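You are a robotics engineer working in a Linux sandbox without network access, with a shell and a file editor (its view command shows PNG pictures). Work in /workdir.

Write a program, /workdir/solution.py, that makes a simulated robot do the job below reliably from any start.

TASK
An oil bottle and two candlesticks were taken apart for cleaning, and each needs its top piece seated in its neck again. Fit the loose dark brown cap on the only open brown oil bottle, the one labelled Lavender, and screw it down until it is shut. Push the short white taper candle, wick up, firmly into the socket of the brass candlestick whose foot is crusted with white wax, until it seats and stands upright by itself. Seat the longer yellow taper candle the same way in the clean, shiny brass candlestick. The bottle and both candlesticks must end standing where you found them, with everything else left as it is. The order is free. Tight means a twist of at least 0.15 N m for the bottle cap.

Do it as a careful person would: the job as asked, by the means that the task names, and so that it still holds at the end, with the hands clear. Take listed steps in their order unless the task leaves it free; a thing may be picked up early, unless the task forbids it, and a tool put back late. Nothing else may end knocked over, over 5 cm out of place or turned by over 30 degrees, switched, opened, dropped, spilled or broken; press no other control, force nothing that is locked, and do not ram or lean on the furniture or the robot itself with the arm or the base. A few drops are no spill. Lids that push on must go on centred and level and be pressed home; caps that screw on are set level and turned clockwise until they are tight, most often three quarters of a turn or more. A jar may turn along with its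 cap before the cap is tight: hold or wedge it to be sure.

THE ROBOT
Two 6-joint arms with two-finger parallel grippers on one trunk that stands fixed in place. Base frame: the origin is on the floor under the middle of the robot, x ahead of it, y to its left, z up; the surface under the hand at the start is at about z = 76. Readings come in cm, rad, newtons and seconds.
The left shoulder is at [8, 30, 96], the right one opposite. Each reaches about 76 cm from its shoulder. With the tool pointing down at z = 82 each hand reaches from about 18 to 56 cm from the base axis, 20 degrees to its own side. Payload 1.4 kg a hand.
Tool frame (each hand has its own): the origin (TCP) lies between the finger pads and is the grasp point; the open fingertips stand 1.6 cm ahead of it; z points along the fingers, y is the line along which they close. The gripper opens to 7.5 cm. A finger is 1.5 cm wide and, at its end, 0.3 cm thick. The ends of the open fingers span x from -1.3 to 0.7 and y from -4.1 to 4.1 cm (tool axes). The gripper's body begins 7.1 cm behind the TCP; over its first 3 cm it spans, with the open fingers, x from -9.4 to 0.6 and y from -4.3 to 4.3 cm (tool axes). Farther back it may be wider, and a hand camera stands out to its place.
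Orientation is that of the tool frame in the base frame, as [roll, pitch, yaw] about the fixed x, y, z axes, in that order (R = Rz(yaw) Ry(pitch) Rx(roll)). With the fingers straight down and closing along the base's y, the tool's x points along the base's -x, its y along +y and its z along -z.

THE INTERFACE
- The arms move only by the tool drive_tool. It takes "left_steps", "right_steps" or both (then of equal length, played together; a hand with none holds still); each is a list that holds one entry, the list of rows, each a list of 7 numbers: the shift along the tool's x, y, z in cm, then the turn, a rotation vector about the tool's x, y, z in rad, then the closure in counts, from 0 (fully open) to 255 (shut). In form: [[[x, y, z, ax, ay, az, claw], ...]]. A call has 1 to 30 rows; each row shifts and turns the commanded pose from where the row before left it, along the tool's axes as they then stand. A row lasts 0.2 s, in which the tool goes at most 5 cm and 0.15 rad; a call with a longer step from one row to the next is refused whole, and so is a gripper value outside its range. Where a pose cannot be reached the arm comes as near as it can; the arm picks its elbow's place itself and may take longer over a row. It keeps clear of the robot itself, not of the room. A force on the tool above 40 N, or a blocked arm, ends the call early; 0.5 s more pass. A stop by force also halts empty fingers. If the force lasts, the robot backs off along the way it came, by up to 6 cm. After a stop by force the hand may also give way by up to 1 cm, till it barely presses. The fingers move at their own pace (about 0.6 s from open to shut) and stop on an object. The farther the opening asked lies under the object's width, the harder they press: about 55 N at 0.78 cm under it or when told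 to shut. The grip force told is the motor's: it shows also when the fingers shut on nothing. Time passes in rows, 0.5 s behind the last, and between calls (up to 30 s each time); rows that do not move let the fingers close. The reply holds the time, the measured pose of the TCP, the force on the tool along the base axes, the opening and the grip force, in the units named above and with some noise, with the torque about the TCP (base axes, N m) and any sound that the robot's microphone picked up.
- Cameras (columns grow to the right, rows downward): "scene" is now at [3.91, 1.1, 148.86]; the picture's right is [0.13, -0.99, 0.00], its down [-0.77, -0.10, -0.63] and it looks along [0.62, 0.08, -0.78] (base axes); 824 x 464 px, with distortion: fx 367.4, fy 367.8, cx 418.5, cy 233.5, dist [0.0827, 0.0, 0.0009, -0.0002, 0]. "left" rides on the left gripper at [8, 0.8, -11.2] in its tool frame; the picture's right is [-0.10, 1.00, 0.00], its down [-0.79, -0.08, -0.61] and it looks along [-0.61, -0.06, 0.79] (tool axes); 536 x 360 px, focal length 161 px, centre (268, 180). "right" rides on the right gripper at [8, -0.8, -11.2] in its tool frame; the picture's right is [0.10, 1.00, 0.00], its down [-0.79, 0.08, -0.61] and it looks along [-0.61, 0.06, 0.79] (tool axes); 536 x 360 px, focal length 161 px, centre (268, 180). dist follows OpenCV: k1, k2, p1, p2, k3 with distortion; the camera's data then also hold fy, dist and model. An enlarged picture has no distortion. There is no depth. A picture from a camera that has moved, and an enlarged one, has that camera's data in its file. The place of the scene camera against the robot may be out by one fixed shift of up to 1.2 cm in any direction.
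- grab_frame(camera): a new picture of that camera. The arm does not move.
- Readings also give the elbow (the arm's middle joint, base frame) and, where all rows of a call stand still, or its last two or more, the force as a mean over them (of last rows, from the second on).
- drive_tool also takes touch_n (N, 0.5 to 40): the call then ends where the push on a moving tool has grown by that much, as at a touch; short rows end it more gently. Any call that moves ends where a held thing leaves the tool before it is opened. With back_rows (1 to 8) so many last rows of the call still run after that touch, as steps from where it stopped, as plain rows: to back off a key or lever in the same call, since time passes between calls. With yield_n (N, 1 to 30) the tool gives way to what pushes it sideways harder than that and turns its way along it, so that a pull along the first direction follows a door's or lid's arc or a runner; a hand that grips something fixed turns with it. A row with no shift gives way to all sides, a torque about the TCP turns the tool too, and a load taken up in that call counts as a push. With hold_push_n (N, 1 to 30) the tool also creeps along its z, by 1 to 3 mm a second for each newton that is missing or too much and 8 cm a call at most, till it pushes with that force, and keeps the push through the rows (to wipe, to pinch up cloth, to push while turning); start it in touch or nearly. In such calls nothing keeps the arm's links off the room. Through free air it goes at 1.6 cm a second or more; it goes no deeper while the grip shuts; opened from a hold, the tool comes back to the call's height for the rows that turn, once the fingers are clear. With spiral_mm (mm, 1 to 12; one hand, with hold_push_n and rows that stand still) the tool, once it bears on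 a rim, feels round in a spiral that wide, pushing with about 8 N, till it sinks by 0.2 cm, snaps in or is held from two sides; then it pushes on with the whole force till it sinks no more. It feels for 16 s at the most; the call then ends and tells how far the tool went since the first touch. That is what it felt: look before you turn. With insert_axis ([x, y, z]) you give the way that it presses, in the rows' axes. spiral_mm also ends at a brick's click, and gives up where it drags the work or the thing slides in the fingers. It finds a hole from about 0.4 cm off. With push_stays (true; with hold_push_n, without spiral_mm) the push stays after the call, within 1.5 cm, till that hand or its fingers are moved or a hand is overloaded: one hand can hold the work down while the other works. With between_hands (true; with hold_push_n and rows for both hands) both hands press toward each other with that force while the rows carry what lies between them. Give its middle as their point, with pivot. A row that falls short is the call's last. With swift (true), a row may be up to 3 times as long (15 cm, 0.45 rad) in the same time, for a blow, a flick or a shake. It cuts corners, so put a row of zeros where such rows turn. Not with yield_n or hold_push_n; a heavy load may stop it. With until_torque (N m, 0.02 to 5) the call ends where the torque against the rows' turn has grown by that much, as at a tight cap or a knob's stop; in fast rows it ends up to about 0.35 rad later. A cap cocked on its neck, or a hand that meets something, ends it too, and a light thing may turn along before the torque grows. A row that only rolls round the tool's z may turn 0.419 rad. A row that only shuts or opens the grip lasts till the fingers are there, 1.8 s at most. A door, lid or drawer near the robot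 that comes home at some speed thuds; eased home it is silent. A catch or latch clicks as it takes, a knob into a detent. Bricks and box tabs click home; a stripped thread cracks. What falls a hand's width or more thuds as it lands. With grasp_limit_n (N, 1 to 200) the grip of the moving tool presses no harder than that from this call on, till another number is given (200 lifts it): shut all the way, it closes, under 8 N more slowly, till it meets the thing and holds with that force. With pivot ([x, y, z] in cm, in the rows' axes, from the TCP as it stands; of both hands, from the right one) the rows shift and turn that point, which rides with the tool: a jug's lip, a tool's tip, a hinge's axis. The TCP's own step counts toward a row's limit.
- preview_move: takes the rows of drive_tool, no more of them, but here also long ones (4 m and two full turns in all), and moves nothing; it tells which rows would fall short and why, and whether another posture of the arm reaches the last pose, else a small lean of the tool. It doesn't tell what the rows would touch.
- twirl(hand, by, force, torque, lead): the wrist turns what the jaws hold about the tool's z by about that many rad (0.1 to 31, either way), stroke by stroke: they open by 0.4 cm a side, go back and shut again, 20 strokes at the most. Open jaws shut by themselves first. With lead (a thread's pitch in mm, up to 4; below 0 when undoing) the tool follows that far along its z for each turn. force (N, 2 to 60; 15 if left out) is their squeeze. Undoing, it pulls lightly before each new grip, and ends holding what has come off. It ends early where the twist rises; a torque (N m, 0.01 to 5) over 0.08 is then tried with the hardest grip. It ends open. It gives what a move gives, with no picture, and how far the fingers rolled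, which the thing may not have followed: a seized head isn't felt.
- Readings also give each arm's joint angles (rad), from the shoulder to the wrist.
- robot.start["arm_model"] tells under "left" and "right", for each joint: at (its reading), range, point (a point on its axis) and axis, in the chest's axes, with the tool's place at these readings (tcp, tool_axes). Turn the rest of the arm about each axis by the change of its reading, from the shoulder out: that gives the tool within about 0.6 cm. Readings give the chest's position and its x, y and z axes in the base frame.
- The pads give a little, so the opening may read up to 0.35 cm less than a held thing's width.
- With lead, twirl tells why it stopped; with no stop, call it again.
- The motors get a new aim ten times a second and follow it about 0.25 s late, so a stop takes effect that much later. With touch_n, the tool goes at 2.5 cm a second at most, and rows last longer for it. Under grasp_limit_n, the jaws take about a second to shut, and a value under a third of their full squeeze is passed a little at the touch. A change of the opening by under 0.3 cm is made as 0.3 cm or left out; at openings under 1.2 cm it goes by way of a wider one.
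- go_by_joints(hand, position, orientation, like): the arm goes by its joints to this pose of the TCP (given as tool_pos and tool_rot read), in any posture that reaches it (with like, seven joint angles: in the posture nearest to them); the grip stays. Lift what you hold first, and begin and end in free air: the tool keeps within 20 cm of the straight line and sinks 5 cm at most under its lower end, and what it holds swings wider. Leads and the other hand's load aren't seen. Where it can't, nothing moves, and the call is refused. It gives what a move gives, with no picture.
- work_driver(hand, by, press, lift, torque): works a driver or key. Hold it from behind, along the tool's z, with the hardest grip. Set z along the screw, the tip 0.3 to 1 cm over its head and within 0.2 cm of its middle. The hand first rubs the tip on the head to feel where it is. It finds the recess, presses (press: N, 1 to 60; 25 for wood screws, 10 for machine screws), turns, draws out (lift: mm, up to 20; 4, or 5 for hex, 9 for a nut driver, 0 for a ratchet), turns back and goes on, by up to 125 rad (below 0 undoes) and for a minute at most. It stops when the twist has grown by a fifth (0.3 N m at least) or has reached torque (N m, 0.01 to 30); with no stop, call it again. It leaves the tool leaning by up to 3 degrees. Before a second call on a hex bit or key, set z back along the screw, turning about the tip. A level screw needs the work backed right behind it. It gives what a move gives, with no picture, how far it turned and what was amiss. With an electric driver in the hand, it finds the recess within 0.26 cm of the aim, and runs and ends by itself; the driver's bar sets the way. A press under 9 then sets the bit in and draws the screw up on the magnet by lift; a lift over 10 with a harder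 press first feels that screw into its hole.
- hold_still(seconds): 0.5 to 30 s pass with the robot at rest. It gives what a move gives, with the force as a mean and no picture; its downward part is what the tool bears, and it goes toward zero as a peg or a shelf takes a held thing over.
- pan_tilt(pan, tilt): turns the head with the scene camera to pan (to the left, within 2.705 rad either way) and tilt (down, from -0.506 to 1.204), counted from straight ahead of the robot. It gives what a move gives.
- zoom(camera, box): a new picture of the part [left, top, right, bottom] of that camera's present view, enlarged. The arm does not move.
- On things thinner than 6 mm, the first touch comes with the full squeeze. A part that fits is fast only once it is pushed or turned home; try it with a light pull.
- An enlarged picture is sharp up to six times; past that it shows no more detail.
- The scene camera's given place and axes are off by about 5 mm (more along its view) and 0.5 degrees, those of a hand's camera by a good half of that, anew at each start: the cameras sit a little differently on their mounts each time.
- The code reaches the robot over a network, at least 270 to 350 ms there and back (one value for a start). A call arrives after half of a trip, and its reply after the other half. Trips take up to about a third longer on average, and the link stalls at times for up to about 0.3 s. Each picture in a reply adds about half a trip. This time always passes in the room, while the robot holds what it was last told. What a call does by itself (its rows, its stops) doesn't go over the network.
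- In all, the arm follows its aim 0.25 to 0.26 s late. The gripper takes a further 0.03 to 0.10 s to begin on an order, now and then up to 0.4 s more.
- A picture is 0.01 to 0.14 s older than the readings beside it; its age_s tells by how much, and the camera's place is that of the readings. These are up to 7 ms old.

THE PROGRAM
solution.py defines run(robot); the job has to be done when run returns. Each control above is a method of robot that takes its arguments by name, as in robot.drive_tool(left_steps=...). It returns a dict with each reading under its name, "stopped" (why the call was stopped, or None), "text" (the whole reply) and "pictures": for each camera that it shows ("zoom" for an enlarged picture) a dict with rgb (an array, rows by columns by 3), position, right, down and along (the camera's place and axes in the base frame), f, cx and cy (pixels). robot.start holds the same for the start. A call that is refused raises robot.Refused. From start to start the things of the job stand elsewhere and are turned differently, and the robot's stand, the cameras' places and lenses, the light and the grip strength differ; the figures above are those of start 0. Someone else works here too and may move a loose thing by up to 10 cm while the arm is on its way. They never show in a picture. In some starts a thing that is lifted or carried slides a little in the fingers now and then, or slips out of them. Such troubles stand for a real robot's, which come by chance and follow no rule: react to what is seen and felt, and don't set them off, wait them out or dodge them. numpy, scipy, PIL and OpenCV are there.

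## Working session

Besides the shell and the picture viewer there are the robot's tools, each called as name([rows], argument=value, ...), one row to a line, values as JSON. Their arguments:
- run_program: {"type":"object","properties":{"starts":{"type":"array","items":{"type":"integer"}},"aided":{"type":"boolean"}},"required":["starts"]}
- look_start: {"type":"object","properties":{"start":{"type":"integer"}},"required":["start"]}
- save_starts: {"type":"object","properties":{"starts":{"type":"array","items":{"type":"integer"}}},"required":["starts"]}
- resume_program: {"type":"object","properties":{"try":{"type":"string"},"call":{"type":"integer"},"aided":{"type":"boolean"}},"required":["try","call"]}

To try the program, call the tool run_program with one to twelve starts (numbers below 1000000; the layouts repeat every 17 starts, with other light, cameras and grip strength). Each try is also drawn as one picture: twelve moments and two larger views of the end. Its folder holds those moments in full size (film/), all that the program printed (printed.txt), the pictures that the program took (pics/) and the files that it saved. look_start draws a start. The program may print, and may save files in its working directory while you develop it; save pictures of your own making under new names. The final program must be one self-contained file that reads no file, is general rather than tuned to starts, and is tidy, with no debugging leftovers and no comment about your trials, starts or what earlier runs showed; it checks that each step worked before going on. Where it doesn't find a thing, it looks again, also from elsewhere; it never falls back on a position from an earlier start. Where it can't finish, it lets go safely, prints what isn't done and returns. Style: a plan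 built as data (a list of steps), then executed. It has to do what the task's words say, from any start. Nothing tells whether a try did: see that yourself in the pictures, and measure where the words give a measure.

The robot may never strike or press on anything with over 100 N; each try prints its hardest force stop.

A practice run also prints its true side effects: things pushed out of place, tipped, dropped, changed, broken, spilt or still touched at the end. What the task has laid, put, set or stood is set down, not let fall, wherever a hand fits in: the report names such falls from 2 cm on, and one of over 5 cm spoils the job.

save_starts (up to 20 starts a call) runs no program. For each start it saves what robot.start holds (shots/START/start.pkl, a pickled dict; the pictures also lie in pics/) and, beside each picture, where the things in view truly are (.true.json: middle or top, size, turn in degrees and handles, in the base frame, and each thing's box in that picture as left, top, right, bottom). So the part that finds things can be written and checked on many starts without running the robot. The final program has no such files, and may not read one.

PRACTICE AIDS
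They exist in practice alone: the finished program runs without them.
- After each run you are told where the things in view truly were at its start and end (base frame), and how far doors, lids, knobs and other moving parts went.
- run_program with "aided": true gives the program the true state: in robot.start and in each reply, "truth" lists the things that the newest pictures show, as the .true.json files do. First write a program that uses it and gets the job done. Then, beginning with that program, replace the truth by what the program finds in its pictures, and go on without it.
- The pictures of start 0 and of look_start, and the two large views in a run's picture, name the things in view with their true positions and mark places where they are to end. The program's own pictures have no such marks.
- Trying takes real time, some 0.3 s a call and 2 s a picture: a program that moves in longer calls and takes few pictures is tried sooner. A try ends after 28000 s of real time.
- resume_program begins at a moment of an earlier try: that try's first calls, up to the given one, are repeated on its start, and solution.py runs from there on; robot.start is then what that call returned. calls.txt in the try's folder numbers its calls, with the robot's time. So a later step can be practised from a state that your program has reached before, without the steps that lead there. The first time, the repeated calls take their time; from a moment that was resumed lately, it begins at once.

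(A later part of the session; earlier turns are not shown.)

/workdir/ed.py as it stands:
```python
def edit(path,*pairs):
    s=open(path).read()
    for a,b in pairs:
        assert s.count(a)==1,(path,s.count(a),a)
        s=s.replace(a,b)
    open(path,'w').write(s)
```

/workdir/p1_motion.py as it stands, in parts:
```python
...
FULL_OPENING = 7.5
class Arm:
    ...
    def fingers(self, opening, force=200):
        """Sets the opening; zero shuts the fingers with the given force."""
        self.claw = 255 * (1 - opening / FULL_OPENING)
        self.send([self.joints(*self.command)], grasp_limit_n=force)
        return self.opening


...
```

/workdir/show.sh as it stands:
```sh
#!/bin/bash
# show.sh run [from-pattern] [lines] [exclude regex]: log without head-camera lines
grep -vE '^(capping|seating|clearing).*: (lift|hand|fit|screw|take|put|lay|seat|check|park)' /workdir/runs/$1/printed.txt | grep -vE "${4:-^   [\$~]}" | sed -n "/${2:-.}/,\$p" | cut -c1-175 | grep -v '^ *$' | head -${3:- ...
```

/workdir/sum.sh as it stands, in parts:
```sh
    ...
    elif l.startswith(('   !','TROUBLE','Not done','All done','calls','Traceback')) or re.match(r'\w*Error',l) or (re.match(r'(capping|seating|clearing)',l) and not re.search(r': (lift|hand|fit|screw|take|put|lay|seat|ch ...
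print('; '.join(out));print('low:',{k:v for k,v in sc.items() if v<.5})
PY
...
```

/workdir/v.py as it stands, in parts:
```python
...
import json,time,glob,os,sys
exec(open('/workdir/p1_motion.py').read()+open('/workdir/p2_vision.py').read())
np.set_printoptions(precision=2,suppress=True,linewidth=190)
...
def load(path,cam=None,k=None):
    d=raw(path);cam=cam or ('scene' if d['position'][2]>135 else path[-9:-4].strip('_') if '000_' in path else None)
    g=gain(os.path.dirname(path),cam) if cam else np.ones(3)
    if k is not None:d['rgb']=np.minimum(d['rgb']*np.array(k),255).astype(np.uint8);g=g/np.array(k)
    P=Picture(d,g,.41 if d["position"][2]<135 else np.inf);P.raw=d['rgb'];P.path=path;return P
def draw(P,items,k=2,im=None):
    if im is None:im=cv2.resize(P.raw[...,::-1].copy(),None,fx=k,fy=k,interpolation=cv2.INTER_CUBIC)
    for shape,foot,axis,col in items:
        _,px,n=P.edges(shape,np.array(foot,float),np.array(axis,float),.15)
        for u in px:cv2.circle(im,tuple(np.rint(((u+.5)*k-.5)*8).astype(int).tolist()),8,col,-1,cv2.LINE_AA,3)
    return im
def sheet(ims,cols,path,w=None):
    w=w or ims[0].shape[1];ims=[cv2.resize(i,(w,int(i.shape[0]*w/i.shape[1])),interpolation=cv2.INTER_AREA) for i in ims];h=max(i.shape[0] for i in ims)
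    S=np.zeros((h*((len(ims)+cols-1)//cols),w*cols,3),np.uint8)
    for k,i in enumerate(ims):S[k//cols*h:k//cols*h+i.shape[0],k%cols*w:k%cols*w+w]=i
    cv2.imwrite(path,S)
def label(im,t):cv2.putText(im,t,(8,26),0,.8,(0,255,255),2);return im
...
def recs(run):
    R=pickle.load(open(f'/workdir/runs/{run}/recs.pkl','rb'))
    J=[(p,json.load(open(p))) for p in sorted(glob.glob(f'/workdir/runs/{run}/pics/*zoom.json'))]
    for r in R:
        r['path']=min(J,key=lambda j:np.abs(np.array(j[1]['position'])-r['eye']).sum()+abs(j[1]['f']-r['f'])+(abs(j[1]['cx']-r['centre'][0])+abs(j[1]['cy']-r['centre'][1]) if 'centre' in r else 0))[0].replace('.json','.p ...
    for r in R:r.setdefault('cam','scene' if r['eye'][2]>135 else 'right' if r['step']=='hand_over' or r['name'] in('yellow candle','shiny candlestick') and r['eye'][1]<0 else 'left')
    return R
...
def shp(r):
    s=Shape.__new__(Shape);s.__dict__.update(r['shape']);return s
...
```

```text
                                                                                                                                                                                                                                                                                                                                                                                                                                                                                                                                                                                                                                                                                                                                                                                                                                                                                                                                                                                                                                                                                                                                                                                                                                                                                                                                                                                                                                                                                                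                                                                                                                                                                                                                                                                                                                                                                                                                                                                                                                                                                                                                                                                                                                                                                                                                                                                                                                                                                                                                                                                                                  .

start 217: the program ran to its end; ended at 431 s after 208 calls; force stops 0; side effects: none; picture: runs/038_start217/film.png
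truly, at the start (base frame, cm): lavender oil bottle middle [49.4, 7.1, 80.0], turned -166.0 degrees; white taper candle middle [45.7, 30.0, 77.0], turned -90.0 degrees; waxy candlestick socket top [61.0, 22.0, 89.6], turned -89.0 degrees; yellow taper candle middle [43.5, -21.0, 77.0], turned -90.0 degrees; brass candlestick socket top [61.0, -13.0, 89.6], turned -97.0 degrees; bottle cap middle [44.0, 13.0, 77.1], turned -90.0 degrees; waxy candlestick middle [61.0, 22.0, 83.9], turned -90.0 degrees; brass candlestick middle [61.0, -13.0, 83.9], turned -90.0 degrees; trust card middle [67.0, -37.6, 76.9], its own corners [[59.8, -32.9, 76.8], [60.0, -42.5, 76.8], [74.2, -42.3, 76.9], [74.0, -32.6, 76.9]], 100% lying open; shelter card middle [66.4, 46.1, 76.2], its own corners [[59.0, 50.5, 76.1], [59.6, 40.8, 76.1], [73.8, 41.7, 76.1], [73.2, 51.4, 76.1]], 100% lying open; marbled listen card middle [67.5, -51.5, 76.1], its own corners [[59.9, -47.4, 76.0], [60.9, -57.1, 76.0], [75.1, -55.6, 76.0], [74.1, -45.9, 76.0]], 100% lying open; marbled begin card middle [66.4, 0.9, 76.1], its own corners [[60.5, 7.1, 76.0], [58.4, -2.4, 76.0], [72.3, -5.4, 76.0], [74.3, 4.1, 76.1]], 100% lying open; marbled breathe card middle [69.4, 2.3, 76.0], its own corners [[61.7, 6.1, 76.0], [63.1, -3.5, 76.0], [77.1, -1.5, 76.0], [75.7, 8.1, 76.0]], 100% lying open; renewal card middle [66.9, 59.9, 76.2], its own corners [[60.2, 65.3, 76.1], [59.5, 55.6, 76.1], [73.6, 54.5, 76.1], [74.4, 64.2, 76.1]], 100% lying open; lighter trigger middle [80.4, -33.4, 76.9], slid to -0.0 (shut 0.0, open 0.9); pink stone middle [68.0, 60.0, 77.0], turned -74.0 degrees
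truly, at the end (base frame, cm): lavender oil bottle middle [48.8, 7.2, 80.0], turned -172.0 degrees; white taper candle middle [61.2, 22.0, 93.8], turned 99.0 degrees; waxy candlestick socket top [61.2, 22.0, 89.6], turned -89.0 degrees; yellow taper candle middle [61.0, -13.0, 96.1], turned 89.0 degrees; brass candlestick socket top [61.0, -13.0, 89.6], turned -97.0 degrees
truly, parts that move: lighter trigger slides from 0 (shut) to 9 (open) mm: -0 at the start, -0 to -0 on the way, -0 at the end
                                                                                                                                                                                                                                                                                                                                                                                                                                                                                                                                                                                                                                                                                                                                                                                                                                                                                                                                                                                                                                                                                                                                                                                                                                                                                                                                                                                                                                                                                                                                                                                                                                                                                                                                                                                                                                                                                                                                                                 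                                                                                                                                                                                                                                                                                                                                                                                                                                                                                                                                                                                                                                 .

start 244: the program ran to its end; ended at 27 s after 66 calls; force stops 0; side effects: none; picture: runs/038_start244/film.png
truly, at the start (base frame, cm): lavender oil bottle middle [50.4, 4.6, 80.0], turned -53.0 degrees; white taper candle middle [45.7, 25.0, 77.0], turned -90.0 degrees; waxy candlestick socket top [61.0, 17.0, 89.6], turned -89.0 degrees; yellow taper candle middle [43.5, -26.0, 77.0], turned -90.0 degrees; brass candlestick socket top [61.0, -18.0, 89.6], turned -97.0 degrees; bottle cap middle [44.0, 8.0, 77.1], turned -90.0 degrees; brass candlestick middle [61.0, -18.0, 83.9], turned -90.0 degrees; waxy candlestick middle [61.0, 17.0, 83.9], turned -90.0 degrees; shelter card middle [66.4, 41.1, 76.2], its own corners [[59.0, 45.5, 76.1], [59.6, 35.8, 76.1], [73.8, 36.7, 76.1], [73.2, 46.4, 76.1]], 100% lying open; purple stone middle [67.5, 41.0, 77.0], turned 145.0 degrees; trust card middle [67.0, -42.6, 76.9], its own corners [[59.8, -37.9, 76.8], [60.0, -47.5, 76.8], [74.2, -47.3, 76.9], [74.0, -37.6, 76.9]], 100% lying open; renewal card middle [66.9, 54.9, 76.2], its own corners [[60.2, 60.3, 76.1], [59.5, 50.6, 76.1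], [73.6, 49.5, 76.1], [74.4, 59.2, 76.1]], 100% lying open; marbled begin card middle [66.4, -4.1, 76.1], its own corners [[60.5, 2.1, 76.0], [58.4, -7.4, 76.0], [72.3, -10.4, 76.0], [74.3, -0.9, 76.1]], 100% lying open; pink stone middle [68.0, 55.0, 77.0], turned -74.0 degrees; marbled listen card middle [67.5, -56.5, 76.1], its own corners [[59.9, -52.4, 76.0], [60.9, -62.1, 76.0], [75.1, -60.6, 76.0], [74.1, -50.9, 76.0]], 100% lying open; marbled breathe card middle [69.4, -2.7, 76.0], its own corners [[61.7, 1.1, 76.0], [63.1, -8.5, 76.0], [77.1, -6.5, 76.0], [75.7, 3.1, 76.0]], 100% lying open
truly, at the end (base frame, cm): lavender oil bottle middle [50.4, 4.6, 80.0], turned -53.0 degrees; white taper candle middle [45.7, 25.0, 77.0], turned -90.0 degrees; waxy candlestick socket top [61.0, 17.0, 89.6], turned -89.0 degrees; yellow taper candle middle [43.5, -26.0, 77.0], turned -90.0 degrees; brass candlestick socket top [61.0, -18.0, 89.6], turned -97.0 degrees; bottle cap middle [44.0, 8.0, 77.1], turned -90.0 degrees; brass candlestick middle [61.0, -18.0, 83.9], turned -90.0 degrees; waxy candlestick middle [61.0, 17.0, 83.9], turned -90.0 degrees; shelter card middle [66.4, 41.1, 76.2], its own corners [[59.0, 45.5, 76.1], [59.6, 35.8, 76.1], [73.8, 36.7, 76.1], [73.2, 46.4, 76.1]], 100% lying open; purple stone middle [67.5, 41.0, 77.0], turned 145.0 degrees; trust card middle [67.0, -42.6, 76.9], its own corners [[59.8, -37.9, 76.8], [60.0, -47.5, 76.8], [74.2, -47.3, 76.9], [74.0, -37.6, 76.9]], 100% lying open; renewal card middle [66.9, 54.9, 76.2], its own corners [[60.2, 60.3, 76.1], [59.5, 50.6, 76.1], [73.6, 49.5, 76.1], [74.4, 59.2, 76.1]], 100% lying open; marbled begin card middle [66.4, -4.1, 76.1], its own corners [[60.5, 2.1, 76.0], [58.4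, -7.4, 76.0], [72.3, -10.4, 76.0], [74.3, -0.9, 76.1]], 100% lying open; pink stone middle [68.0, 55.0, 77.0], turned -74.0 degrees; marbled listen card middle [67.5, -56.5, 76.1], its own corners [[59.9, -52.4, 76.0], [60.9, -62.1, 76.0], [75.1, -60.6, 76.0], [74.1, -50.9, 76.0]], 100% lying open; marbled breathe card middle [69.4, -2.7, 76.0], its own corners [[61.7, 1.1, 76.0], [63.1, -8.5, 76.0], [77.1, -6.5, 76.0], [75.7, 3.1, 76.0]], 100% lying open
                                                                                                                                                                                                                                                                                                                                                                                                                                                                                                                                                                                                                                                                                                                                                                                                                                                                                                                                                                                                                                                                                                                                                                                                                                                                                                                                                                                                                                                                                                                                                                                                                                                                                                                                                                                                                                                                                                                                                                                                                   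                                                                                                                                                                                                                                                                                                                                                                                                                                                                                                                                                                               .

start 240: the program ran to its end; ended at 465 s after 233 calls; force stops 0; side effects: none; picture: runs/038_start240/film.png
truly, at the start (base frame, cm): lavender oil bottle middle [51.3, 5.2, 80.0], turned 54.0 degrees; white taper candle middle [45.7, 30.0, 77.0], turned -90.0 degrees; waxy candlestick socket top [61.0, 22.0, 89.6], turned -89.0 degrees; yellow taper candle middle [43.5, -21.0, 77.0], turned -90.0 degrees; brass candlestick socket top [61.0, -13.0, 89.6], turned -97.0 degrees; bottle cap middle [44.0, 13.0, 77.1], turned -90.0 degrees; waxy candlestick middle [61.0, 22.0, 83.9], turned -90.0 degrees; brass candlestick middle [61.0, -13.0, 83.9], turned -90.0 degrees; trust card middle [67.0, -37.6, 76.9], its own corners [[59.8, -32.9, 76.8], [60.0, -42.5, 76.8], [74.2, -42.3, 76.9], [74.0, -32.6, 76.9]], 100% lying open; shelter card middle [66.4, 46.1, 76.2], its own corners [[59.0, 50.5, 76.1], [59.6, 40.8, 76.1], [73.8, 41.7, 76.1], [73.2, 51.4, 76.1]], 100% lying open; purple stone middle [67.5, 46.0, 77.0], turned 145.0 degrees; marbled listen card middle [67.5, -51.5, 76.1], its own corners [[59.9, -47.4, 76.0], [60.9, -57.1, 76.0], [75.1, -55.6, 76.0], [74.1, -45.9, 76.0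]], 100% lying open; marbled begin card middle [66.4, 0.9, 76.1], its own corners [[60.5, 7.1, 76.0], [58.4, -2.4, 76.0], [72.3, -5.4, 76.0], [74.3, 4.1, 76.1]], 100% lying open; renewal card middle [66.9, 59.9, 76.2], its own corners [[60.2, 65.3, 76.1], [59.5, 55.6, 76.1], [73.6, 54.5, 76.1], [74.4, 64.2, 76.1]], 100% lying open; marbled breathe card middle [69.4, 2.3, 76.0], its own corners [[61.7, 6.1, 76.0], [63.1, -3.5, 76.0], [77.1, -1.5, 76.0], [75.7, 8.1, 76.0]], 100% lying open; lighter trigger middle [80.4, -33.4, 76.9], slid to -0.0 (shut 0.0, open 0.9)
truly, at the end (base frame, cm): lavender oil bottle middle [50.7, 5.3, 80.0], turned 57.0 degrees; white taper candle middle [60.9, 22.0, 93.8], turned 74.0 degrees; waxy candlestick socket top [60.9, 22.0, 89.6], turned -88.0 degrees; yellow taper candle middle [60.9, -13.0, 96.1], turned 107.0 degrees; brass candlestick socket top [61.0, -13.0, 89.6], turned -97.0 degrees
truly, parts that move: lighter trigger slides from 0 (shut) to 9 (open) mm: -0 at the start, -0 to -0 on the way, -0 at the end
                                                                                                                                                                                                                                                                                                                                                                                                                                                                                                                                                                                                                                                                                                                                                                                                                                                                                                                                                                                                                                                                                                                                                                                                                                                                                                                                                                      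                                                                                                                                                                                                                                                                                                                                                                                                                                                                                                                                                                                                                                                                                                                                                                                                                                                                                                                                                                                                                                                                                                                                                                                                                            .

start 202: the program ran to its end; ended at 427 s after 215 calls; force stops 0; side effects: none; picture: runs/038_start202/film.png
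truly, at the start (base frame, cm): lavender oil bottle middle [51.7, -3.5, 80.0], turned -14.0 degrees; white taper candle middle [45.7, 25.0, 77.0], turned -90.0 degrees; waxy candlestick socket top [61.0, 17.0, 89.6], turned -89.0 degrees; yellow taper candle middle [43.5, -26.0, 77.0], turned -90.0 degrees; brass candlestick socket top [61.0, -18.0, 89.6], turned -97.0 degrees; bottle cap middle [44.0, 8.0, 77.1], turned -90.0 degrees; brass candlestick middle [61.0, -18.0, 83.9], turned -90.0 degrees; waxy candlestick middle [61.0, 17.0, 83.9], turned -90.0 degrees; shelter card middle [66.4, 41.1, 76.2], its own corners [[59.0, 45.5, 76.1], [59.6, 35.8, 76.1], [73.8, 36.7, 76.1], [73.2, 46.4, 76.1]], 100% lying open; trust card middle [67.0, -42.6, 76.9], its own corners [[59.8, -37.9, 76.8], [60.0, -47.5, 76.8], [74.2, -47.3, 76.9], [74.0, -37.6, 76.9]], 100% lying open; purple stone middle [67.5, 41.0, 77.0], turned 145.0 degrees; renewal card middle [66.9, 54.9, 76.2], its own corners [[60.2, 60.3, 76.1], [59.5, 50.6, 76.1], [73.6, 49.5, 76.1], [74.4, 59.2, 76.1]], 100% lying open; marbled begin card middle [66.4, -4.1, 76.1], its own corners [[60.5, 2.1, 76.0], [58.4, -7.4, 76.0], [72.3, -10.4, 76.0], [74.3, -0.9, 76.1]], 100% lying open; pink stone middle [68.0, 55.0, 77.0], turned -74.0 degrees; marbled listen card middle [67.5, -56.5, 76.1], its own corners [[59.9, -52.4, 76.0], [60.9, -62.1, 76.0], [75.1, -60.6, 76.0], [74.1, -50.9, 76.0]], 100% lying open; marbled breathe card middle [69.4, -2.7, 76.0], its own corners [[61.7, 1.1, 76.0], [63.1, -8.5, 76.0], [77.1, -6.5, 76.0], [75.7, 3.1, 76.0]], 100% lying open
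truly, at the end (base frame, cm): lavender oil bottle middle [51.2, -3.4, 80.0], turned -25.0 degrees; white taper candle middle [61.1, 17.0, 93.8], turned 55.0 degrees; waxy candlestick socket top [61.0, 17.0, 89.6], turned -88.0 degrees; yellow taper candle middle [60.9, -18.0, 96.1], turned 121.0 degrees; brass candlestick socket top [60.9, -18.0, 89.6], turned -97.0 degrees
                                                                                                                                                                                                                                                                                                                                                                                                                                                                                                                                                                                                                                                                                                                                                                                                                                                                                                                                                                                                                                                                                                                                                                                                                                                                                                                                                                                                                                                                                                                                                                                                                                                                                                                                                                                                                                                                                                                                                                                                                                                                                                 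                                                                                                                                                                                                                                                                                                                                                                                                                                                                                                 .

start 201: the program ran to its end; ended at 517 s after 248 calls; force stops 0; side effects: none; picture: runs/038_start201/film.png
truly, at the start (base frame, cm): lavender oil bottle middle [47.6, -4.9, 80.0], turned -12.0 degrees; white taper candle middle [45.7, 25.0, 77.0], turned -90.0 degrees; waxy candlestick socket top [61.0, 17.0, 89.6], turned -89.0 degrees; yellow taper candle middle [43.5, -26.0, 77.0], turned -90.0 degrees; brass candlestick socket top [61.0, -18.0, 89.6], turned -97.0 degrees; bottle cap middle [44.0, 8.0, 77.1], turned -90.0 degrees; brass candlestick middle [61.0, -18.0, 83.9], turned -90.0 degrees; waxy candlestick middle [61.0, 17.0, 83.9], turned -90.0 degrees; shelter card middle [66.4, 41.1, 76.2], its own corners [[59.0, 45.5, 76.1], [59.6, 35.8, 76.1], [73.8, 36.7, 76.1], [73.2, 46.4, 76.1]], 100% lying open; rain card middle [66.5, 40.9, 76.1], its own corners [[59.1, 45.3, 76.1], [59.7, 35.6, 76.1], [73.9, 36.6, 76.1], [73.2, 46.3, 76.1]], 100% lying open; purple stone middle [67.5, 41.0, 77.0], turned 145.0 degrees; trust card middle [67.0, -42.6, 76.9], its own corners [[59.8, -37.9, 76.8], [60.0, -47.5, 76.8], [74.2, -47.3, 76.9], [74.0, -37.6, 76.9]], 100% lying open; renewal card middle [66.9, 54.9, 76.2], its own corners [[60.2, 60.3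, 76.1], [59.5, 50.6, 76.1], [73.6, 49.5, 76.1], [74.4, 59.2, 76.1]], 100% lying open; marbled begin card middle [66.4, -4.1, 76.1], its own corners [[60.5, 2.1, 76.0], [58.4, -7.4, 76.0], [72.3, -10.4, 76.0], [74.3, -0.9, 76.1]], 100% lying open; pink stone middle [68.0, 55.0, 77.0], turned -74.0 degrees; marbled listen card middle [67.5, -56.5, 76.1], its own corners [[59.9, -52.4, 76.0], [60.9, -62.1, 76.0], [75.1, -60.6, 76.0], [74.1, -50.9, 76.0]], 100% lying open
truly, at the end (base frame, cm): lavender oil bottle middle [46.8, -4.7, 80.0], turned -13.0 degrees; white taper candle middle [61.1, 17.0, 93.8], turned 68.0 degrees; waxy candlestick socket top [61.0, 17.0, 89.6], turned -88.0 degrees; yellow taper candle middle [61.0, -18.0, 96.1], turned 105.0 degrees; brass candlestick socket top [61.0, -18.0, 89.6], turned -97.0 degrees
truly, parts that move: lighter trigger slides from 0 (shut) to 9 (open) mm: -0 at the start, -0 to -0 on the way, -0 at the end
                                                                                                                                                                                                                                                                                                                                                                                                                                                                                                                                                                                                                                                                                                                                                                                                                                                                                                                                                                                                                                                                                                                                                                                                                                                                                                                                                                                                                                                                      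                                                                                                                                                                                                                                                                                                                                                                                                                                                                                                                                                                                                                                                                                                                                                                                                                                                                                                                                                                                                                                                                                                                            .

start 246: the program ran to its end; ended at 417 s after 207 calls; force stops 0; side effects: none; picture: runs/038_start246/film.png
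truly, at the start (base frame, cm): lavender oil bottle middle [44.8, -3.1, 80.0], turned -21.0 degrees; white taper candle middle [40.7, 30.0, 77.0], turned -90.0 degrees; waxy candlestick socket top [56.0, 22.0, 89.6], turned -89.0 degrees; yellow taper candle middle [38.5, -21.0, 77.0], turned -90.0 degrees; brass candlestick socket top [56.0, -13.0, 89.6], turned -97.0 degrees; waxy candlestick middle [56.0, 22.0, 83.9], turned -90.0 degrees; bottle cap middle [39.0, 13.0, 77.1], turned -90.0 degrees; brass candlestick middle [56.0, -13.0, 83.9], turned -90.0 degrees; trust card middle [62.0, -37.6, 76.9], its own corners [[54.8, -32.9, 76.8], [55.0, -42.5, 76.8], [69.2, -42.3, 76.9], [69.0, -32.6, 76.9]], 100% lying open; shelter card middle [61.4, 46.1, 76.2], its own corners [[54.0, 50.5, 76.1], [54.6, 40.8, 76.1], [68.8, 41.7, 76.1], [68.2, 51.4, 76.1]], 100% lying open; marbled listen card middle [62.5, -51.5, 76.1], its own corners [[54.9, -47.4, 76.0], [55.9, -57.1, 76.0], [70.1, -55.6, 76.0], [69.1, -45.9, 76.0]], 100% lying open; marbled begin card middle [61.4, 0.9, 76.1], its own corners [[55.5, 7.1, 76.0], [53.4, -2.4, 76.0], [67.3, -5.4, 76.0], [69.3, 4.1, 76.1]], 100% lying open; candle lighter middle [75.7, -36.2, 76.9], turned -90.0 degrees; marbled breathe card middle [64.4, 2.3, 76.0], its own corners [[56.7, 6.1, 76.0], [58.1, -3.5, 76.0], [72.1, -1.5, 76.0], [70.7, 8.1, 76.0]], 100% lying open; renewal card middle [61.9, 59.9, 76.2], its own corners [[55.2, 65.3, 76.1], [54.5, 55.6, 76.1], [68.6, 54.5, 76.1], [69.4, 64.2, 76.1]], 100% lying open; jasper chip middle [76.6, 24.7, 76.3], turned -70.0 degrees
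truly, at the end (base frame, cm): lavender oil bottle middle [44.6, -2.6, 80.0], turned -29.0 degrees; white taper candle middle [56.0, 22.0, 93.8], turned 83.0 degrees; waxy candlestick socket top [56.0, 22.0, 89.6], turned -88.0 degrees; yellow taper candle middle [56.1, -12.9, 96.1], turned 110.0 degrees; brass candlestick socket top [56.0, -13.0, 89.6], turned -97.0 degrees; renewal card middle [61.9, 59.9, 76.2], its own corners [[55.2, 65.3, 76.1], [54.5, 55.6, 76.1], [68.6, 54.5, 76.1], [69.4, 64.2, 76.1]], 100% lying open; shelter card middle [61.4, 46.1, 76.2], its own corners [[54.0, 50.5, 76.1], [54.6, 40.8, 76.1], [68.8, 41.7, 76.1], [68.2, 51.4, 76.1]], 100% lying open; rain card middle [61.5, 45.9, 76.1], its own corners [[54.1, 50.3, 76.1], [54.7, 40.6, 76.1], [68.9, 41.6, 76.1], [68.2, 51.3, 76.1]], 100% lying open; pink stone middle [63.0, 60.0, 77.0], turned -74.0 degrees; purple stone middle [62.5, 46.0, 77.0], turned 145.0 degrees; marbled listen card middle [62.5, -51.5, 76.1], its own corners [[54.9, -47.4, 76.0], [55.9, -57.1, 76.0], [70.1, -55.6, 76.0], [69.1, -45.9, 76.0]], 100% lying open; trust card middle [62.0, -37.6, 76.9], its own corners [[54.8, -32.9, 76.8], [55.0, -42.5, 76.8], [69.2, -42.3, 76.9], [69.0, -32.6, 76.9]], 100% lying open; moss card middle [62.0, -37.5, 76.8], its own corners [[54.8, -32.8, 76.8], [55.0, -42.5, 76.8], [69.2, -42.2, 76.8], [69.0, -32.5, 76.8]], 100% lying open; breeze card middle [62.0, -37.5, 76.8], its own corners [[54.7, -32.9, 76.7], [55.0, -42.5, 76.7], [69.2, -42.1, 76.7], [68.9, -32.5, 76.7]], 100% lying open; orchard card middle [62.0, -37.5, 76.7], its own corners [[54.8, -32.8, 76.7], [55.0, -42.5, 76.7], [69.2, -42.2, 76.7], [69.0, -32.5, 76.7]], 100% lying open; gate card middle [62.0, -37.5, 76.7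], its own corners [[54.9, -32.8, 76.6], [55.0, -42.4, 76.6], [69.2, -42.2, 76.6], [69.1, -32.5, 76.6]], 100% lying open
                                                                                                                                                                                                                                                                                                                                                                                                                                                                                                                                                                                                                                                                                                                                                                                                                                                                                                                                                                                                                                                                                                                                                                                                                                                                                                                                                                                                                                                                                                                                                                                                                                                                                                                                                                                                                                                                                                                                                                                                                                                                                                                                                                                                                                                                                                                                                                       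                                                                                                                                                                                                                           .

start 227: the program ran to its end; ended at 437 s after 222 calls; force stops 0; side effects: none; picture: runs/038_start227/film.png
truly, at the start (base frame, cm): lavender oil bottle middle [50.4, 4.6, 80.0], turned -53.0 degrees; white taper candle middle [45.7, 25.0, 77.0], turned -90.0 degrees; waxy candlestick socket top [61.0, 17.0, 89.6], turned -89.0 degrees; yellow taper candle middle [43.5, -26.0, 77.0], turned -90.0 degrees; brass candlestick socket top [61.0, -18.0, 89.6], turned -97.0 degrees; bottle cap middle [44.0, 8.0, 77.1], turned -90.0 degrees; brass candlestick middle [61.0, -18.0, 83.9], turned -90.0 degrees; waxy candlestick middle [61.0, 17.0, 83.9], turned -90.0 degrees; shelter card middle [66.4, 41.1, 76.2], its own corners [[59.0, 45.5, 76.1], [59.6, 35.8, 76.1], [73.8, 36.7, 76.1], [73.2, 46.4, 76.1]], 100% lying open; purple stone middle [67.5, 41.0, 77.0], turned 145.0 degrees; trust card middle [67.0, -42.6, 76.9], its own corners [[59.8, -37.9, 76.8], [60.0, -47.5, 76.8], [74.2, -47.3, 76.9], [74.0, -37.6, 76.9]], 100% lying open; renewal card middle [66.9, 54.9, 76.2], its own corners [[60.2, 60.3, 76.1], [59.5, 50.6, 76.1], [73.6, 49.5, 76.1], [74.4, 59.2, 76.1]], 100% lying open; marbled begin card middle [66.4, -4.1, 76.1], its own corners [[60.5, 2.1, 76.0], [58.4, -7.4, 76.0], [72.3, -10.4, 76.0], [74.3, -0.9, 76.1]], 100% lying open; pink stone middle [68.0, 55.0, 77.0], turned -74.0 degrees; marbled listen card middle [67.5, -56.5, 76.1], its own corners [[59.9, -52.4, 76.0], [60.9, -62.1, 76.0],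 [75.1, -60.6, 76.0], [74.1, -50.9, 76.0]], 100% lying open; marbled breathe card middle [69.4, -2.7, 76.0], its own corners [[61.7, 1.1, 76.0], [63.1, -8.5, 76.0], [77.1, -6.5, 76.0], [75.7, 3.1, 76.0]], 100% lying open
truly, at the end (base frame, cm): lavender oil bottle middle [49.9, 5.1, 80.0], turned -54.0 degrees; white taper candle middle [61.1, 17.0, 93.8], turned 85.0 degrees; waxy candlestick socket top [61.0, 17.0, 89.6], turned -88.0 degrees; yellow taper candle middle [61.2, -18.0, 96.1], turned 108.0 degrees; brass candlestick socket top [61.1, -18.0, 89.6], turned -97.0 degrees
truly, parts that move: lighter trigger slides from 0 (shut) to 9 (open) mm: -0 at the start, -0 to -0 on the way, -0 at the end
                                                                                                                                                                                                                                                                                                                                                                                                                                                                                                                                                                                                                                                                                                                                                                                                                                                                                                                                                                                                                                                                                                                                                                                                                                                                                                                                                                                                                                                                                                                                                                                                                                                                                                                                    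                                                                                                                                                                                                                                                                                                                                                                                                                                                                                                                                                                                                                                                                                                                                                                                                                                                              .

start 232: the program ran to its end; ended at 419 s after 211 calls; force stops 0; side effects: none; picture: runs/038_start232/film.png
truly, at the start (base frame, cm): lavender oil bottle middle [45.8, 2.7, 80.0], turned 159.0 degrees; white taper candle middle [45.7, 25.0, 77.0], turned -90.0 degrees; waxy candlestick socket top [61.0, 17.0, 89.6], turned -89.0 degrees; yellow taper candle middle [43.5, -26.0, 77.0], turned -90.0 degrees; brass candlestick socket top [61.0, -18.0, 89.6], turned -97.0 degrees; bottle cap middle [44.0, 8.0, 77.1], turned -90.0 degrees; brass candlestick middle [61.0, -18.0, 83.9], turned -90.0 degrees; waxy candlestick middle [61.0, 17.0, 83.9], turned -90.0 degrees; shelter card middle [66.4, 41.1, 76.2], its own corners [[59.0, 45.5, 76.1], [59.6, 35.8, 76.1], [73.8, 36.7, 76.1], [73.2, 46.4, 76.1]], 100% lying open; purple stone middle [67.5, 41.0, 77.0], turned 145.0 degrees; trust card middle [67.0, -42.6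, 76.9], its own corners [[59.8, -37.9, 76.8], [60.0, -47.5, 76.8], [74.2, -47.3, 76.9], [74.0, -37.6, 76.9]], 100% lying open; renewal card middle [66.9, 54.9, 76.2], its own corners [[60.2, 60.3, 76.1], [59.5, 50.6, 76.1], [73.6, 49.5, 76.1], [74.4, 59.2, 76.1]], 100% lying open; marbled begin card middle [66.4, -4.1, 76.1], its own corners [[60.5, 2.1, 76.0], [58.4, -7.4, 76.0], [72.3, -10.4, 76.0], [74.3, -0.9, 76.1]], 100% lying open; pink stone middle [68.0, 55.0, 77.0], turned -74.0 degrees; marbled listen card middle [67.5, -56.5, 76.1], its own corners [[59.9, -52.4, 76.0], [60.9, -62.1, 76.0], [75.1, -60.6, 76.0], [74.1, -50.9, 76.0]], 100% lying open; marbled breathe card middle [69.4, -2.7, 76.0], its own corners [[61.7, 1.1, 76.0], [63.1, -8.5, 76.0], [77.1, -6.5, 76.0], [75.7, 3.1, 76.0]], 100% lying open
truly, at the end (base frame, cm): lavender oil bottle middle [45.3, 2.9, 80.0], turned 158.0 degrees; white taper candle middle [61.1, 17.0, 93.8], turned 84.0 degrees; waxy candlestick socket top [61.0, 17.0, 89.6], turned -88.0 degrees; yellow taper candle middle [61.0, -18.0, 96.1], turned 100.0 degrees; brass candlestick socket top [61.0, -18.0, 89.6], turned -97.0 degrees
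truly, parts that move: lighter trigger slides from 0 (shut) to 9 (open) mm: -0 at the start, -0 to -0 on the way, -0 at the end
                                                                                                                                                                                                                                                                                                                                                                                                                                                                                                                                                                                                                                                                                                                                                                                                                                                                                                                                                                                                                                                                                                                                                                                                                                                                                                                                                                                                                                                                                                                                                                                                                                                                                                                                                                                                                                                                                                                                                                                                                                                                                                                                                                                                                                                                                                                                                               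                                                                                                                                                                                                                                   .

start 205: the program ran to its end; ended at 463 s after 228 calls; force stops 0; side effects: none; picture: runs/038_start205/film.png
truly, at the start (base frame, cm): lavender oil bottle middle [51.3, 6.5, 80.0], turned -6.0 degrees; white taper candle middle [50.7, 30.0, 77.0], turned -90.0 degrees; waxy candlestick socket top [66.0, 22.0, 89.6], turned -89.0 degrees; yellow taper candle middle [48.5, -21.0, 77.0], turned -90.0 degrees; brass candlestick socket top [66.0, -13.0, 89.6], turned -97.0 degrees; bottle cap middle [49.0, 13.0, 77.1], turned -90.0 degrees; waxy candlestick middle [66.0, 22.0, 83.9], turned -90.0 degrees; brass candlestick middle [66.0, -13.0, 83.9], turned -90.0 degrees; trust card middle [72.0, -37.6, 76.9], its own corners [[64.8, -32.9, 76.8], [65.0, -42.5, 76.8], [79.2, -42.3, 76.9], [79.0, -32.6, 76.9]], 100% lying open; shelter card middle [71.4, 46.1, 76.2], its own corners [[64.0, 50.5, 76.1], [64.6, 40.8, 76.1], [78.8, 41.7, 76.1], [78.2, 51.4, 76.1]], 100% lying open; rain card middle [71.5, 45.9, 76.1], its own corners [[64.1, 50.3, 76.1], [64.7, 40.6, 76.1], [78.9, 41.6, 76.1], [78.2, 51.3, 76.1]], 100% lying open; purple stone middle [72.5, 46.0, 77.0], turned 145.0 degrees; marbled listen card middle [72.5, -51.5, 76.1], its own corners [[64.9, -47.4, 76.0], [65.9, -57.1, 76.0], [80.1, -55.6, 76.0], [79.1, -45.9, 76.0]], 100% lying open; marbled begin card middle [71.4, 0.9, 76.1], its own corners [[65.5, 7.1, 76.0], [63.4, -2.4, 76.0], [77.3, -5.4, 76.0], [79.3, 4.1, 76.1]], 100% lying open
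truly, at the end (base frame, cm): lavender oil bottle middle [50.8, 7.0, 80.0], turned -15.0 degrees; white taper candle middle [66.1, 22.0, 93.8], turned 84.0 degrees; waxy candlestick socket top [66.1, 22.0, 89.6], turned -88.0 degrees; yellow taper candle middle [66.0, -13.0, 96.1], turned 113.0 degrees; brass candlestick socket top [66.0, -13.0, 89.6], turned -97.0 degrees
truly, parts that move: lighter trigger slides from 0 (shut) to 9 (open) mm: -0 at the start, -0 to -0 on the way, -0 at the end
                                                                                                                                                                                                                                                                                                                                                                                                                                                                                                                                                                                                                                                                                                                                                                                                                                                                                                                                                                                                                                                                                                                                                                                                                                                                                                                                                                                                                                                                                                                                                                                                                                                                                                                                                                                                                                                                                                                                                                 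                                                                                                                                                                                                                                                                                                                                                                                                                                                                                                                                                                                                                                 .
```

```bash
cd /workdir && ./sum.sh 038 && ./show.sh 038_start244 . 24 'zzz' | cut -c1-160; grep -A12 Traceback runs/038_start244/printed.txt | head -30
```

```text
== 038_start103
hook 1.35; h 6.88; tw 0.07; tw 0.07; tw 0.53; h 6.51; h 6.55; hook 1.09; seated t1; hook 1.12; seated t2; <check_candle> All done.; <check_candle> calls 210 pics 50
low: {}
== 038_start104
hook 1.17; h 6.89; tw 0.07; tw 0.03; tw 0.56; h 6.42; h 6.55; <seat_candle> ! 149 row 10: left the tool [47.82 30.94 84.42] [ 26.83 -54.81  98.43]; <seat_candle> ; hook 1.33; seated t3; hook 1.21; seated t1; <check_candle> All done.; <check_candle> calls 241 pics 60
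low: {}
== 038_start109
hook 0.23; hook 1.32; h 6.86; tw 0.06; tw 0.03; tw 0.50; h 6.47; h 6.54; hook 1.33; seated t0; hook 1.07; seated t1; <check_candle> All done.; <check_candle> calls 223 pics 52
low: {}
== 038_start201
hook 1.42; h 6.99; tw 0.04; tw 0.04; tw 0.60; h 6.57; h 6.57; <turn_candle> the white candle is not seen where it was; <seat_candle> the waxy candlestick is not seen where it was; hook 1.34; seated t1; hook 1.11; seated t2; <check_candle> All done.; <check_candle> calls 248 pics 67
low: {'put_ba/oilbott': 0.47, 'turn_c/whicand': 0.01, 'seat_c/waxcand': 0.29}
== 038_start202
hook 1.38; h 6.86; tw 0.03; tw 0.03; tw 0.38; h 6.49; h 6.53; <turn_candle> the white candle is not seen where it was; hook 1.22; seated t1; hook 0.97; seated t2; <check_candle> All done.; <check_candle> calls 215 pics 56
low: {'turn_c/whicand': 0.12}
== 038_start205
hook 1.30; h 6.90; tw 0.04; tw 0.03; tw 0.59; h 6.51; h 6.56; hook 1.36; seated t0; <turn_candle> ! 179 row 5: left the tool [26.77 54.58 98.25] [ 48.8  -20.8   80.96]; <turn_candle> ; hook 0.76; seated t2; <check_candle> All done.; <check_candle> calls 228 pics 56
low: {'seat_c/shicand': 0.46}
== 038_start217
hook 1.04; h 7.03; tw 0.02; tw -0.02; tw 0.39; h 6.47; h 6.54; hook 1.49; seated t3; hook 1.32; seated t1; <check_candle> All done.; <check_candle> calls 208 pics 50
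low: {'lift_c/yelcand': 0.47}
== 038_start227
hook 1.22; h 6.95; tw -0.02; tw 0.08; tw 0.08; tw 0.13; tw 0.43; h 6.51; h 6.56; hook 1.31; seated t0; hook 1.49; seated t0; <check_candle> All done.; <check_candle> calls 222 pics 52
low: {}
== 038_start232
hook 1.16; h 6.86; tw 0.00; tw 0.04; tw 0.48; h 6.48; h 6.55; hook 1.23; seated t1; hook 1.47; seated t1; <check_candle> All done.; <check_candle> calls 211 pics 50
low: {}
== 038_start240
<hand_over> ! 24 row 4: left the tool [48.48  8.07 88.84] [ 26.34 -54.55  98.06]; <hand_over> ; hook 0.93; h 6.87; tw 0.07; tw 0.06; tw 0.50; h 6.49; h 6.55; hook 0.95; seated t5; hook 1.25; seated t1; <check_candle> All done.; <check_candle> calls 233 pics 60
low: {'seat_c/yelcand': 0.4}
== 038_start244
<lift_bottle> the robot refused drive_tool: -0.3400000000000192 is not a number from 0 to 255; <lift_bottle> the robot refused drive_tool: -0.3400000000000192 is not a number from 0 to 255; <lift_bottle> the robot refused drive_tool: -0.3400000000000192 is not a number from 0 to 255; <lift_bottle> the robot refused drive_tool: -0.3400000000000192 is not a number from 0 to 255; <lift_bottle> the robot refused drive_tool: -0.3400000000000192 is not a number from 0 to 255; <lift_bottle> the robot refused drive_tool: -0.3400000000000192 is not a number from 0 to 255; <lift_bottle> the robot refused drive_tool: -0.3400000000000192 is not a number from 0 to 255; <lift_bottle> the robot refused drive_tool: -0.3400000000000192 is not a number from 0 to 255; <lift_bottle> the robot refused drive_tool: -0.3400000000000192 is not a number from 0 to 255; <lift_bottle> the robot refused drive_tool: -0.3400000000000192 is not a number from 0 to 255; <lift_bottle> the robot refused drive_tool: -0.3400000000000192 is not a number from 0 to 255; <lift_bottle>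 the robot refused drive_tool: -0.3400000000000192 is not a number from 0 to 255; <lift_bottle> the robot refused drive_tool: -0.3400000000000192 is not a number from 0 to 255; <lift_bottle> the robot refused drive_tool: -0.3400000000000192 is not a number from 0 to 255; <lift_bottle> the robot refused drive_tool: -0.3400000000000192 is not a number from 0 to 255; <lift_bottle> clearing the hands: the robot refused drive_tool: -0.3400000000000192 is not a number from 0 to 255; <lift_bottle> clearing the hands: the robot refused drive_tool: -0.3400000000000192 is not a number from 0 to 255; <lift_bottle> clearing the hands: the robot refused drive_tool: -0.3400000000000192 is not a number from 0 to 255; <lift_bottle> clearing the hands: the robot refused drive_tool: -0.3400000000000192 is not a number from 0 to 255; <lift_bottle> clearing the hands: the robot refused drive_tool: -0.3400000000000192 is not a number from 0 to 255; <lift_bottle> Not done: capping the oil bottle, seating the white candle, seating the yellow candle; <lift_bottle> calls 66 pics 0
low: {}
== 038_start246
hook 1.29; h 6.99; tw 0.01; tw 0.01; tw 0.40; h 6.51; h 6.55; hook 1.13; seated t1; hook 1.19; seated t1; <check_candle> All done.; <check_candle> calls 207 pics 50
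low: {}
-- lift_bottle call 2 t 0.0
capping the oil bottle: the robot refused drive_tool: -0.3400000000000192 is not a number from 0 to 255
-- lift_bottle call 5 t 0.0
capping the oil bottle: the robot refused drive_tool: -0.3400000000000192 is not a number from 0 to 255
-- lift_bottle call 8 t 0.0
capping the oil bottle: the robot refused drive_tool: -0.3400000000000192 is not a number from 0 to 255
-- lift_bottle call 11 t 0.0
capping the oil bottle: the robot refused drive_tool: -0.3400000000000192 is not a number from 0 to 255
-- lift_bottle call 14 t 0.0
capping the oil bottle: the robot refused drive_tool: -0.3400000000000192 is not a number from 0 to 255
seating the white candle: the robot refused drive_tool: -0.3400000000000192 is not a number from 0 to 255
seating the white candle: the robot refused drive_tool: -0.3400000000000192 is not a number from 0 to 255
seating the white candle: the robot refused drive_tool: -0.3400000000000192 is not a number from 0 to 255
seating the white candle: the robot refused drive_tool: -0.3400000000000192 is not a number from 0 to 255
seating the white candle: the robot refused drive_tool: -0.3400000000000192 is not a number from 0 to 255
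seating the yellow candle: the robot refused drive_tool: -0.3400000000000192 is not a number from 0 to 255
seating the yellow candle: the robot refused drive_tool: -0.3400000000000192 is not a number from 0 to 255
seating the yellow candle: the robot refused drive_tool: -0.3400000000000192 is not a number from 0 to 255
seating the yellow candle: the robot refused drive_tool: -0.3400000000000192 is not a number from 0 to 255
seating the yellow candle: the robot refused drive_tool: -0.3400000000000192 is not a number from 0 to 255
clearing the hands: the robot refused drive_tool: -0.3400000000000192 is not a number from 0 to 255
clearing the hands: the robot refused drive_tool: -0.3400000000000192 is not a number from 0 to 255
clearing the hands: the robot refused drive_tool: -0.3400000000000192 is not a number from 0 to 255
clearing the hands: the robot refused drive_tool: -0.3400000000000192 is not a number from 0 to 255
```

```bash
cd /workdir && python3 - <<'E'
from ed import edit
edit('p1_motion.py',("self.claw = 255 * (1 - opening / FULL_OPENING)","self.claw = 255 * max(0.0, 1 - opening / FULL_OPENING)"))
edit('sum.sh',("print('; '.join(out))","print('; '.join(out)[:900])"))
E
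./show.sh 038_start201 "-- seat_candle" 8; ./show.sh 038_start227 "-- screw_cap" 16 '^   [\$~]|grip';  ./show.sh 038_start240 "-- seat_candle" 20 '^   zz' | cut -c1-150; grep -h -A3 "^-- check_candle" runs/038*/printed.txt | grep -E "(white|yellow) candle " | awk '{print $NF}' | tr '\n' ' '
cat > t8.py <<'E'
from v import *
ims=[]
for run,f in (('038_start201',lambda r:r['step']=='seat_candle' and r['out'][0]<.33),('038_start240',lambda r:r['step']=='seat_candle' and r['cam']!='scene' and r['out'][0]<.5),('038_start205',lambda r:r['step']=='seat_candle' and r['cam']!='scene' and r['out'][0]<.5)):
    R=recs(run);n=[r for r in R if f(r)][0]['n'];rs=[r for r in R if r['n']==n];P=load(rs[0]['path'],rs[0]['cam'])
    ims.append(label(draw(P,[(shp(r),r['foot'],r['axis'],(0,0,255)) for r in rs]+[(shp(r),*r['out'][1:],(0,255,0)) for r in rs])[::-1,::-1].copy(),run[4:]+' %d '%n+' '.join('%.2f'%r['out'][0] for r in rs)))
sheet(ims,3,'view/a.png',536)
E
python3 t8.py
```

```text
-- seat_candle call 163 t 331.3
   #166 white candle  0.75 mid [61.35 16.42 99.38] moved [-0.21  0.32  0.06] lean [11.7 -3.6] turned 0.6 | [61.9, 16.2, 98.9] y92 t14
   #166 waxy candlest 0.29 mid [60.78 16.47 84.26] moved [-0.79  0.23  0.36] lean [-0.6  2.7] turned 3.0 | [61.0, 17.0, 83.9] y-90 t0
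seating the white candle: the waxy candlestick is not seen where it was
-- lift_candle call 179 t 364.2
   #182 white candle  0.86 mid [39.63 24.51 77.72] moved [-0.36  0.6   0.67] lean [85.7  0.1] turned 2.4 | [39.7, 24.5, 77.0] y174 t91
   #184 white candle  0.88 mid [39.47 24.55 77.59] moved [-0.17  0.04 -0.13] lean [85.9 -1.1] turned 1.2 | [39.7, 24.5, 77.0] y174 t91
   grip left [39.32 24.87 78.16] 1.8
-- screw_cap call 56 t 120.9
   #59 cap           0.72 mid [34.97 17.31 94.53] moved [-0.16  0.92 -0.23] lean [ 1.3 -0.8] turned 2.1 | [34.5, 16.8, 94.7] y-87 t1
   stroke twist -0.02 heading -118 [34.2, 17.2, 94.4] y84 t3 [34.1, 17.0, 90.7] y-52 t3
   #74 cap           0.77 mid [34.67 17.69 94.23] moved [-0.13  0.25 -0.17] lean [1.8 1.1] turned 1.7 | [34.2, 17.2, 94.4] y84 t3
   stroke twist 0.08 heading -118 [34.1, 17.3, 94.3] y-101 t3 [34.0, 17.1, 90.7] y-52 t3
   #89 cap           0.76 mid [34.52 17.78 94.08] moved [-0.05 -0.01 -0.18] lean [1.6 1.1] turned 0.2 | [34.1, 17.3, 94.3] y-101 t3
   stroke twist 0.08 heading -43 [33.7, 17.5, 94.2] y-175 t3 [33.6, 17.3, 90.7] y-51 t3
   #100 cap           0.76 mid [34.16 17.94 93.96] moved [-0.11  0.02 -0.09] lean [1.8 1.2] turned 0.3 | [33.8, 17.5, 94.2] y-175 t3
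   stroke twist 0.13 heading 33 [33.9, 17.4, 94.2] y-176 t3 [33.8, 17.2, 90.7] y-52 t3
   #107 cap           0.78 mid [34.28 17.8  93.97] moved [-0.02 -0.05  0.01] lean [1.6 0.7] turned 0.5 | [33.9, 17.4, 94.2] y-176 t3
   stroke twist 0.43 heading 51 [34.2, 17.1, 94.0] y-177 t2 [34.1, 17.0, 90.5] y-53 t2
   #113 cap           0.77 mid [34.82 16.49 93.91] moved [ 0.22 -1.15  0.08] lean [0.7 1.6] turned 1.3 | [34.2, 17.1, 94.0] y-177 t2
   #113 oil bottle    0.66 mid [34.75 16.34 90.3 ] moved [-0.04 -0.03 -0.16] lean [0.7 2.3] turned 0.4 | [34.2, 17.0, 90.5] y-53 t2
   cap height 6.51
-- take_back call 114 t 217.3
   #117 cap           0.74 mid [34.9  16.48 94.02] moved [ 0.07 -0.01  0.1 ] lean [0.3 1.4] turned 0.5 | [34.2, 17.1, 94.1] y-177 t2
-- seat_candle call 168 t 327.6
   #171 white candle  0.63 mid [60.32 21.26 99.33] moved [-0.13  0.18 -0.01] lean [13.8 -3.2] turned 2.0 | [60.9, 20.8, 99.8] y76 t19
   #171 waxy candlest 0.70 mid [60.39 21.87 83.08] moved [-0.14  0.77 -0.82] lean [2.  1.8] turned 2.6 | [61.0, 22.0, 83.9] y-90 t0
   #173 white candle  0.59 mid [60.74 22.29 95.92] moved [-0.01 -0.01  0.01] lean [14.3  0.2] turned 0.5 | [61.2, 21.6, 96.4] y76 t19
   #173 waxy candlest 0.65 mid [60.47 22.13 83.2 ] moved [0.08 0.25 0.12] lean [2.2 2.3] turned 0.6 | [61.0, 22.0, 83.9] y-90 t0
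   ~contact left [60.8  22.37 95.92] off [ 0.39 -0.16  0.37] [61.9, 21.9, 95.9] y76 t17 [61.0, 22.0, 83.9] y-90 t0
   ~contact left [61.24 22.24 95.59] off [-0.25 -0.1   0.28] [62.3, 21.9, 95.5] y76 t19 [61.0, 22.0, 83.9] y-90 t0
   ~contact left [60.42 22.52 95.02] off [0.03 0.02 0.07] [61.4, 22.0, 95.3] y76 t6 [61.0, 22.0, 83.9] y-90 t0
   ~contact left [60.38 22.55 94.89] off [0.31 0.02 0.33] [61.4, 22.0, 95.2] y76 t6 [61.0, 22.0, 83.9] y-90 t0
   hook depth 0.95 [61.4, 22.0, 95.2] y76 t6 [61.0, 22.0, 83.9] y-90 t0
   ~contact left [60.35 22.56 94.21] off [0.22 0.08 0.75] [61.3, 22.0, 94.6] y75 t5 [61.0, 22.0, 83.9] y-90 t0
   pressed [60.25 22.62 93.65] [61.2, 22.0, 94.0] y75 t5 [60.9, 22.0, 83.9] y-90 t0
-- check_candle call 183 t 360.6
   $187 waxy candlest 0.64 mid [60.46 21.11 83.9 ] moved [-0.01 -1.01 -0.  ] lean [-0.   0.1] turned 0.1 | [60.9, 22.0, 83.9] y-90 t0
   $187 white candle  0.52 mid [60.45 21.14 93.87] moved [-0.01  0.01  0.02] lean [-0.1  0.5] turned 0.5 | [60.9, 22.0, 93.8] y74 t0
   $190 yellow candle 0.84 mid [ 43.27 -21.88  77.05] moved [0. 0. 0.] lean [179.9  -0.1] turned 0.1 | [43.5, -21.0, 77.0] y-90 t91
   $wick 0.53
   $191 shiny candles 0.75 mid [ 60.84 -13.75  83.9 ] moved [-0. -0.  0.] lean [-0. -0.] turned 0.1 | [61.0, -13.0, 83.9] y-90 t0
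-- turn_candle call 191 t 369.7
   #194 yellow candle 0.88 mid [ 43.04 -21.25  76.93] moved [-0.23  0.63 -0.12] lean [175.9   2.3] turned 4.6 | [43.5, -21.0, 77.0] y-90 t91
t0 t91 t0 t0 t91 t0 t0 t91 t0 t0 t91 t0 t0 t91 t0 t0 t91 t0 t0 t91 t0 t0 t91 t0 t0 t91 t0 t0 t91 t0 t0 t91 t0 
```

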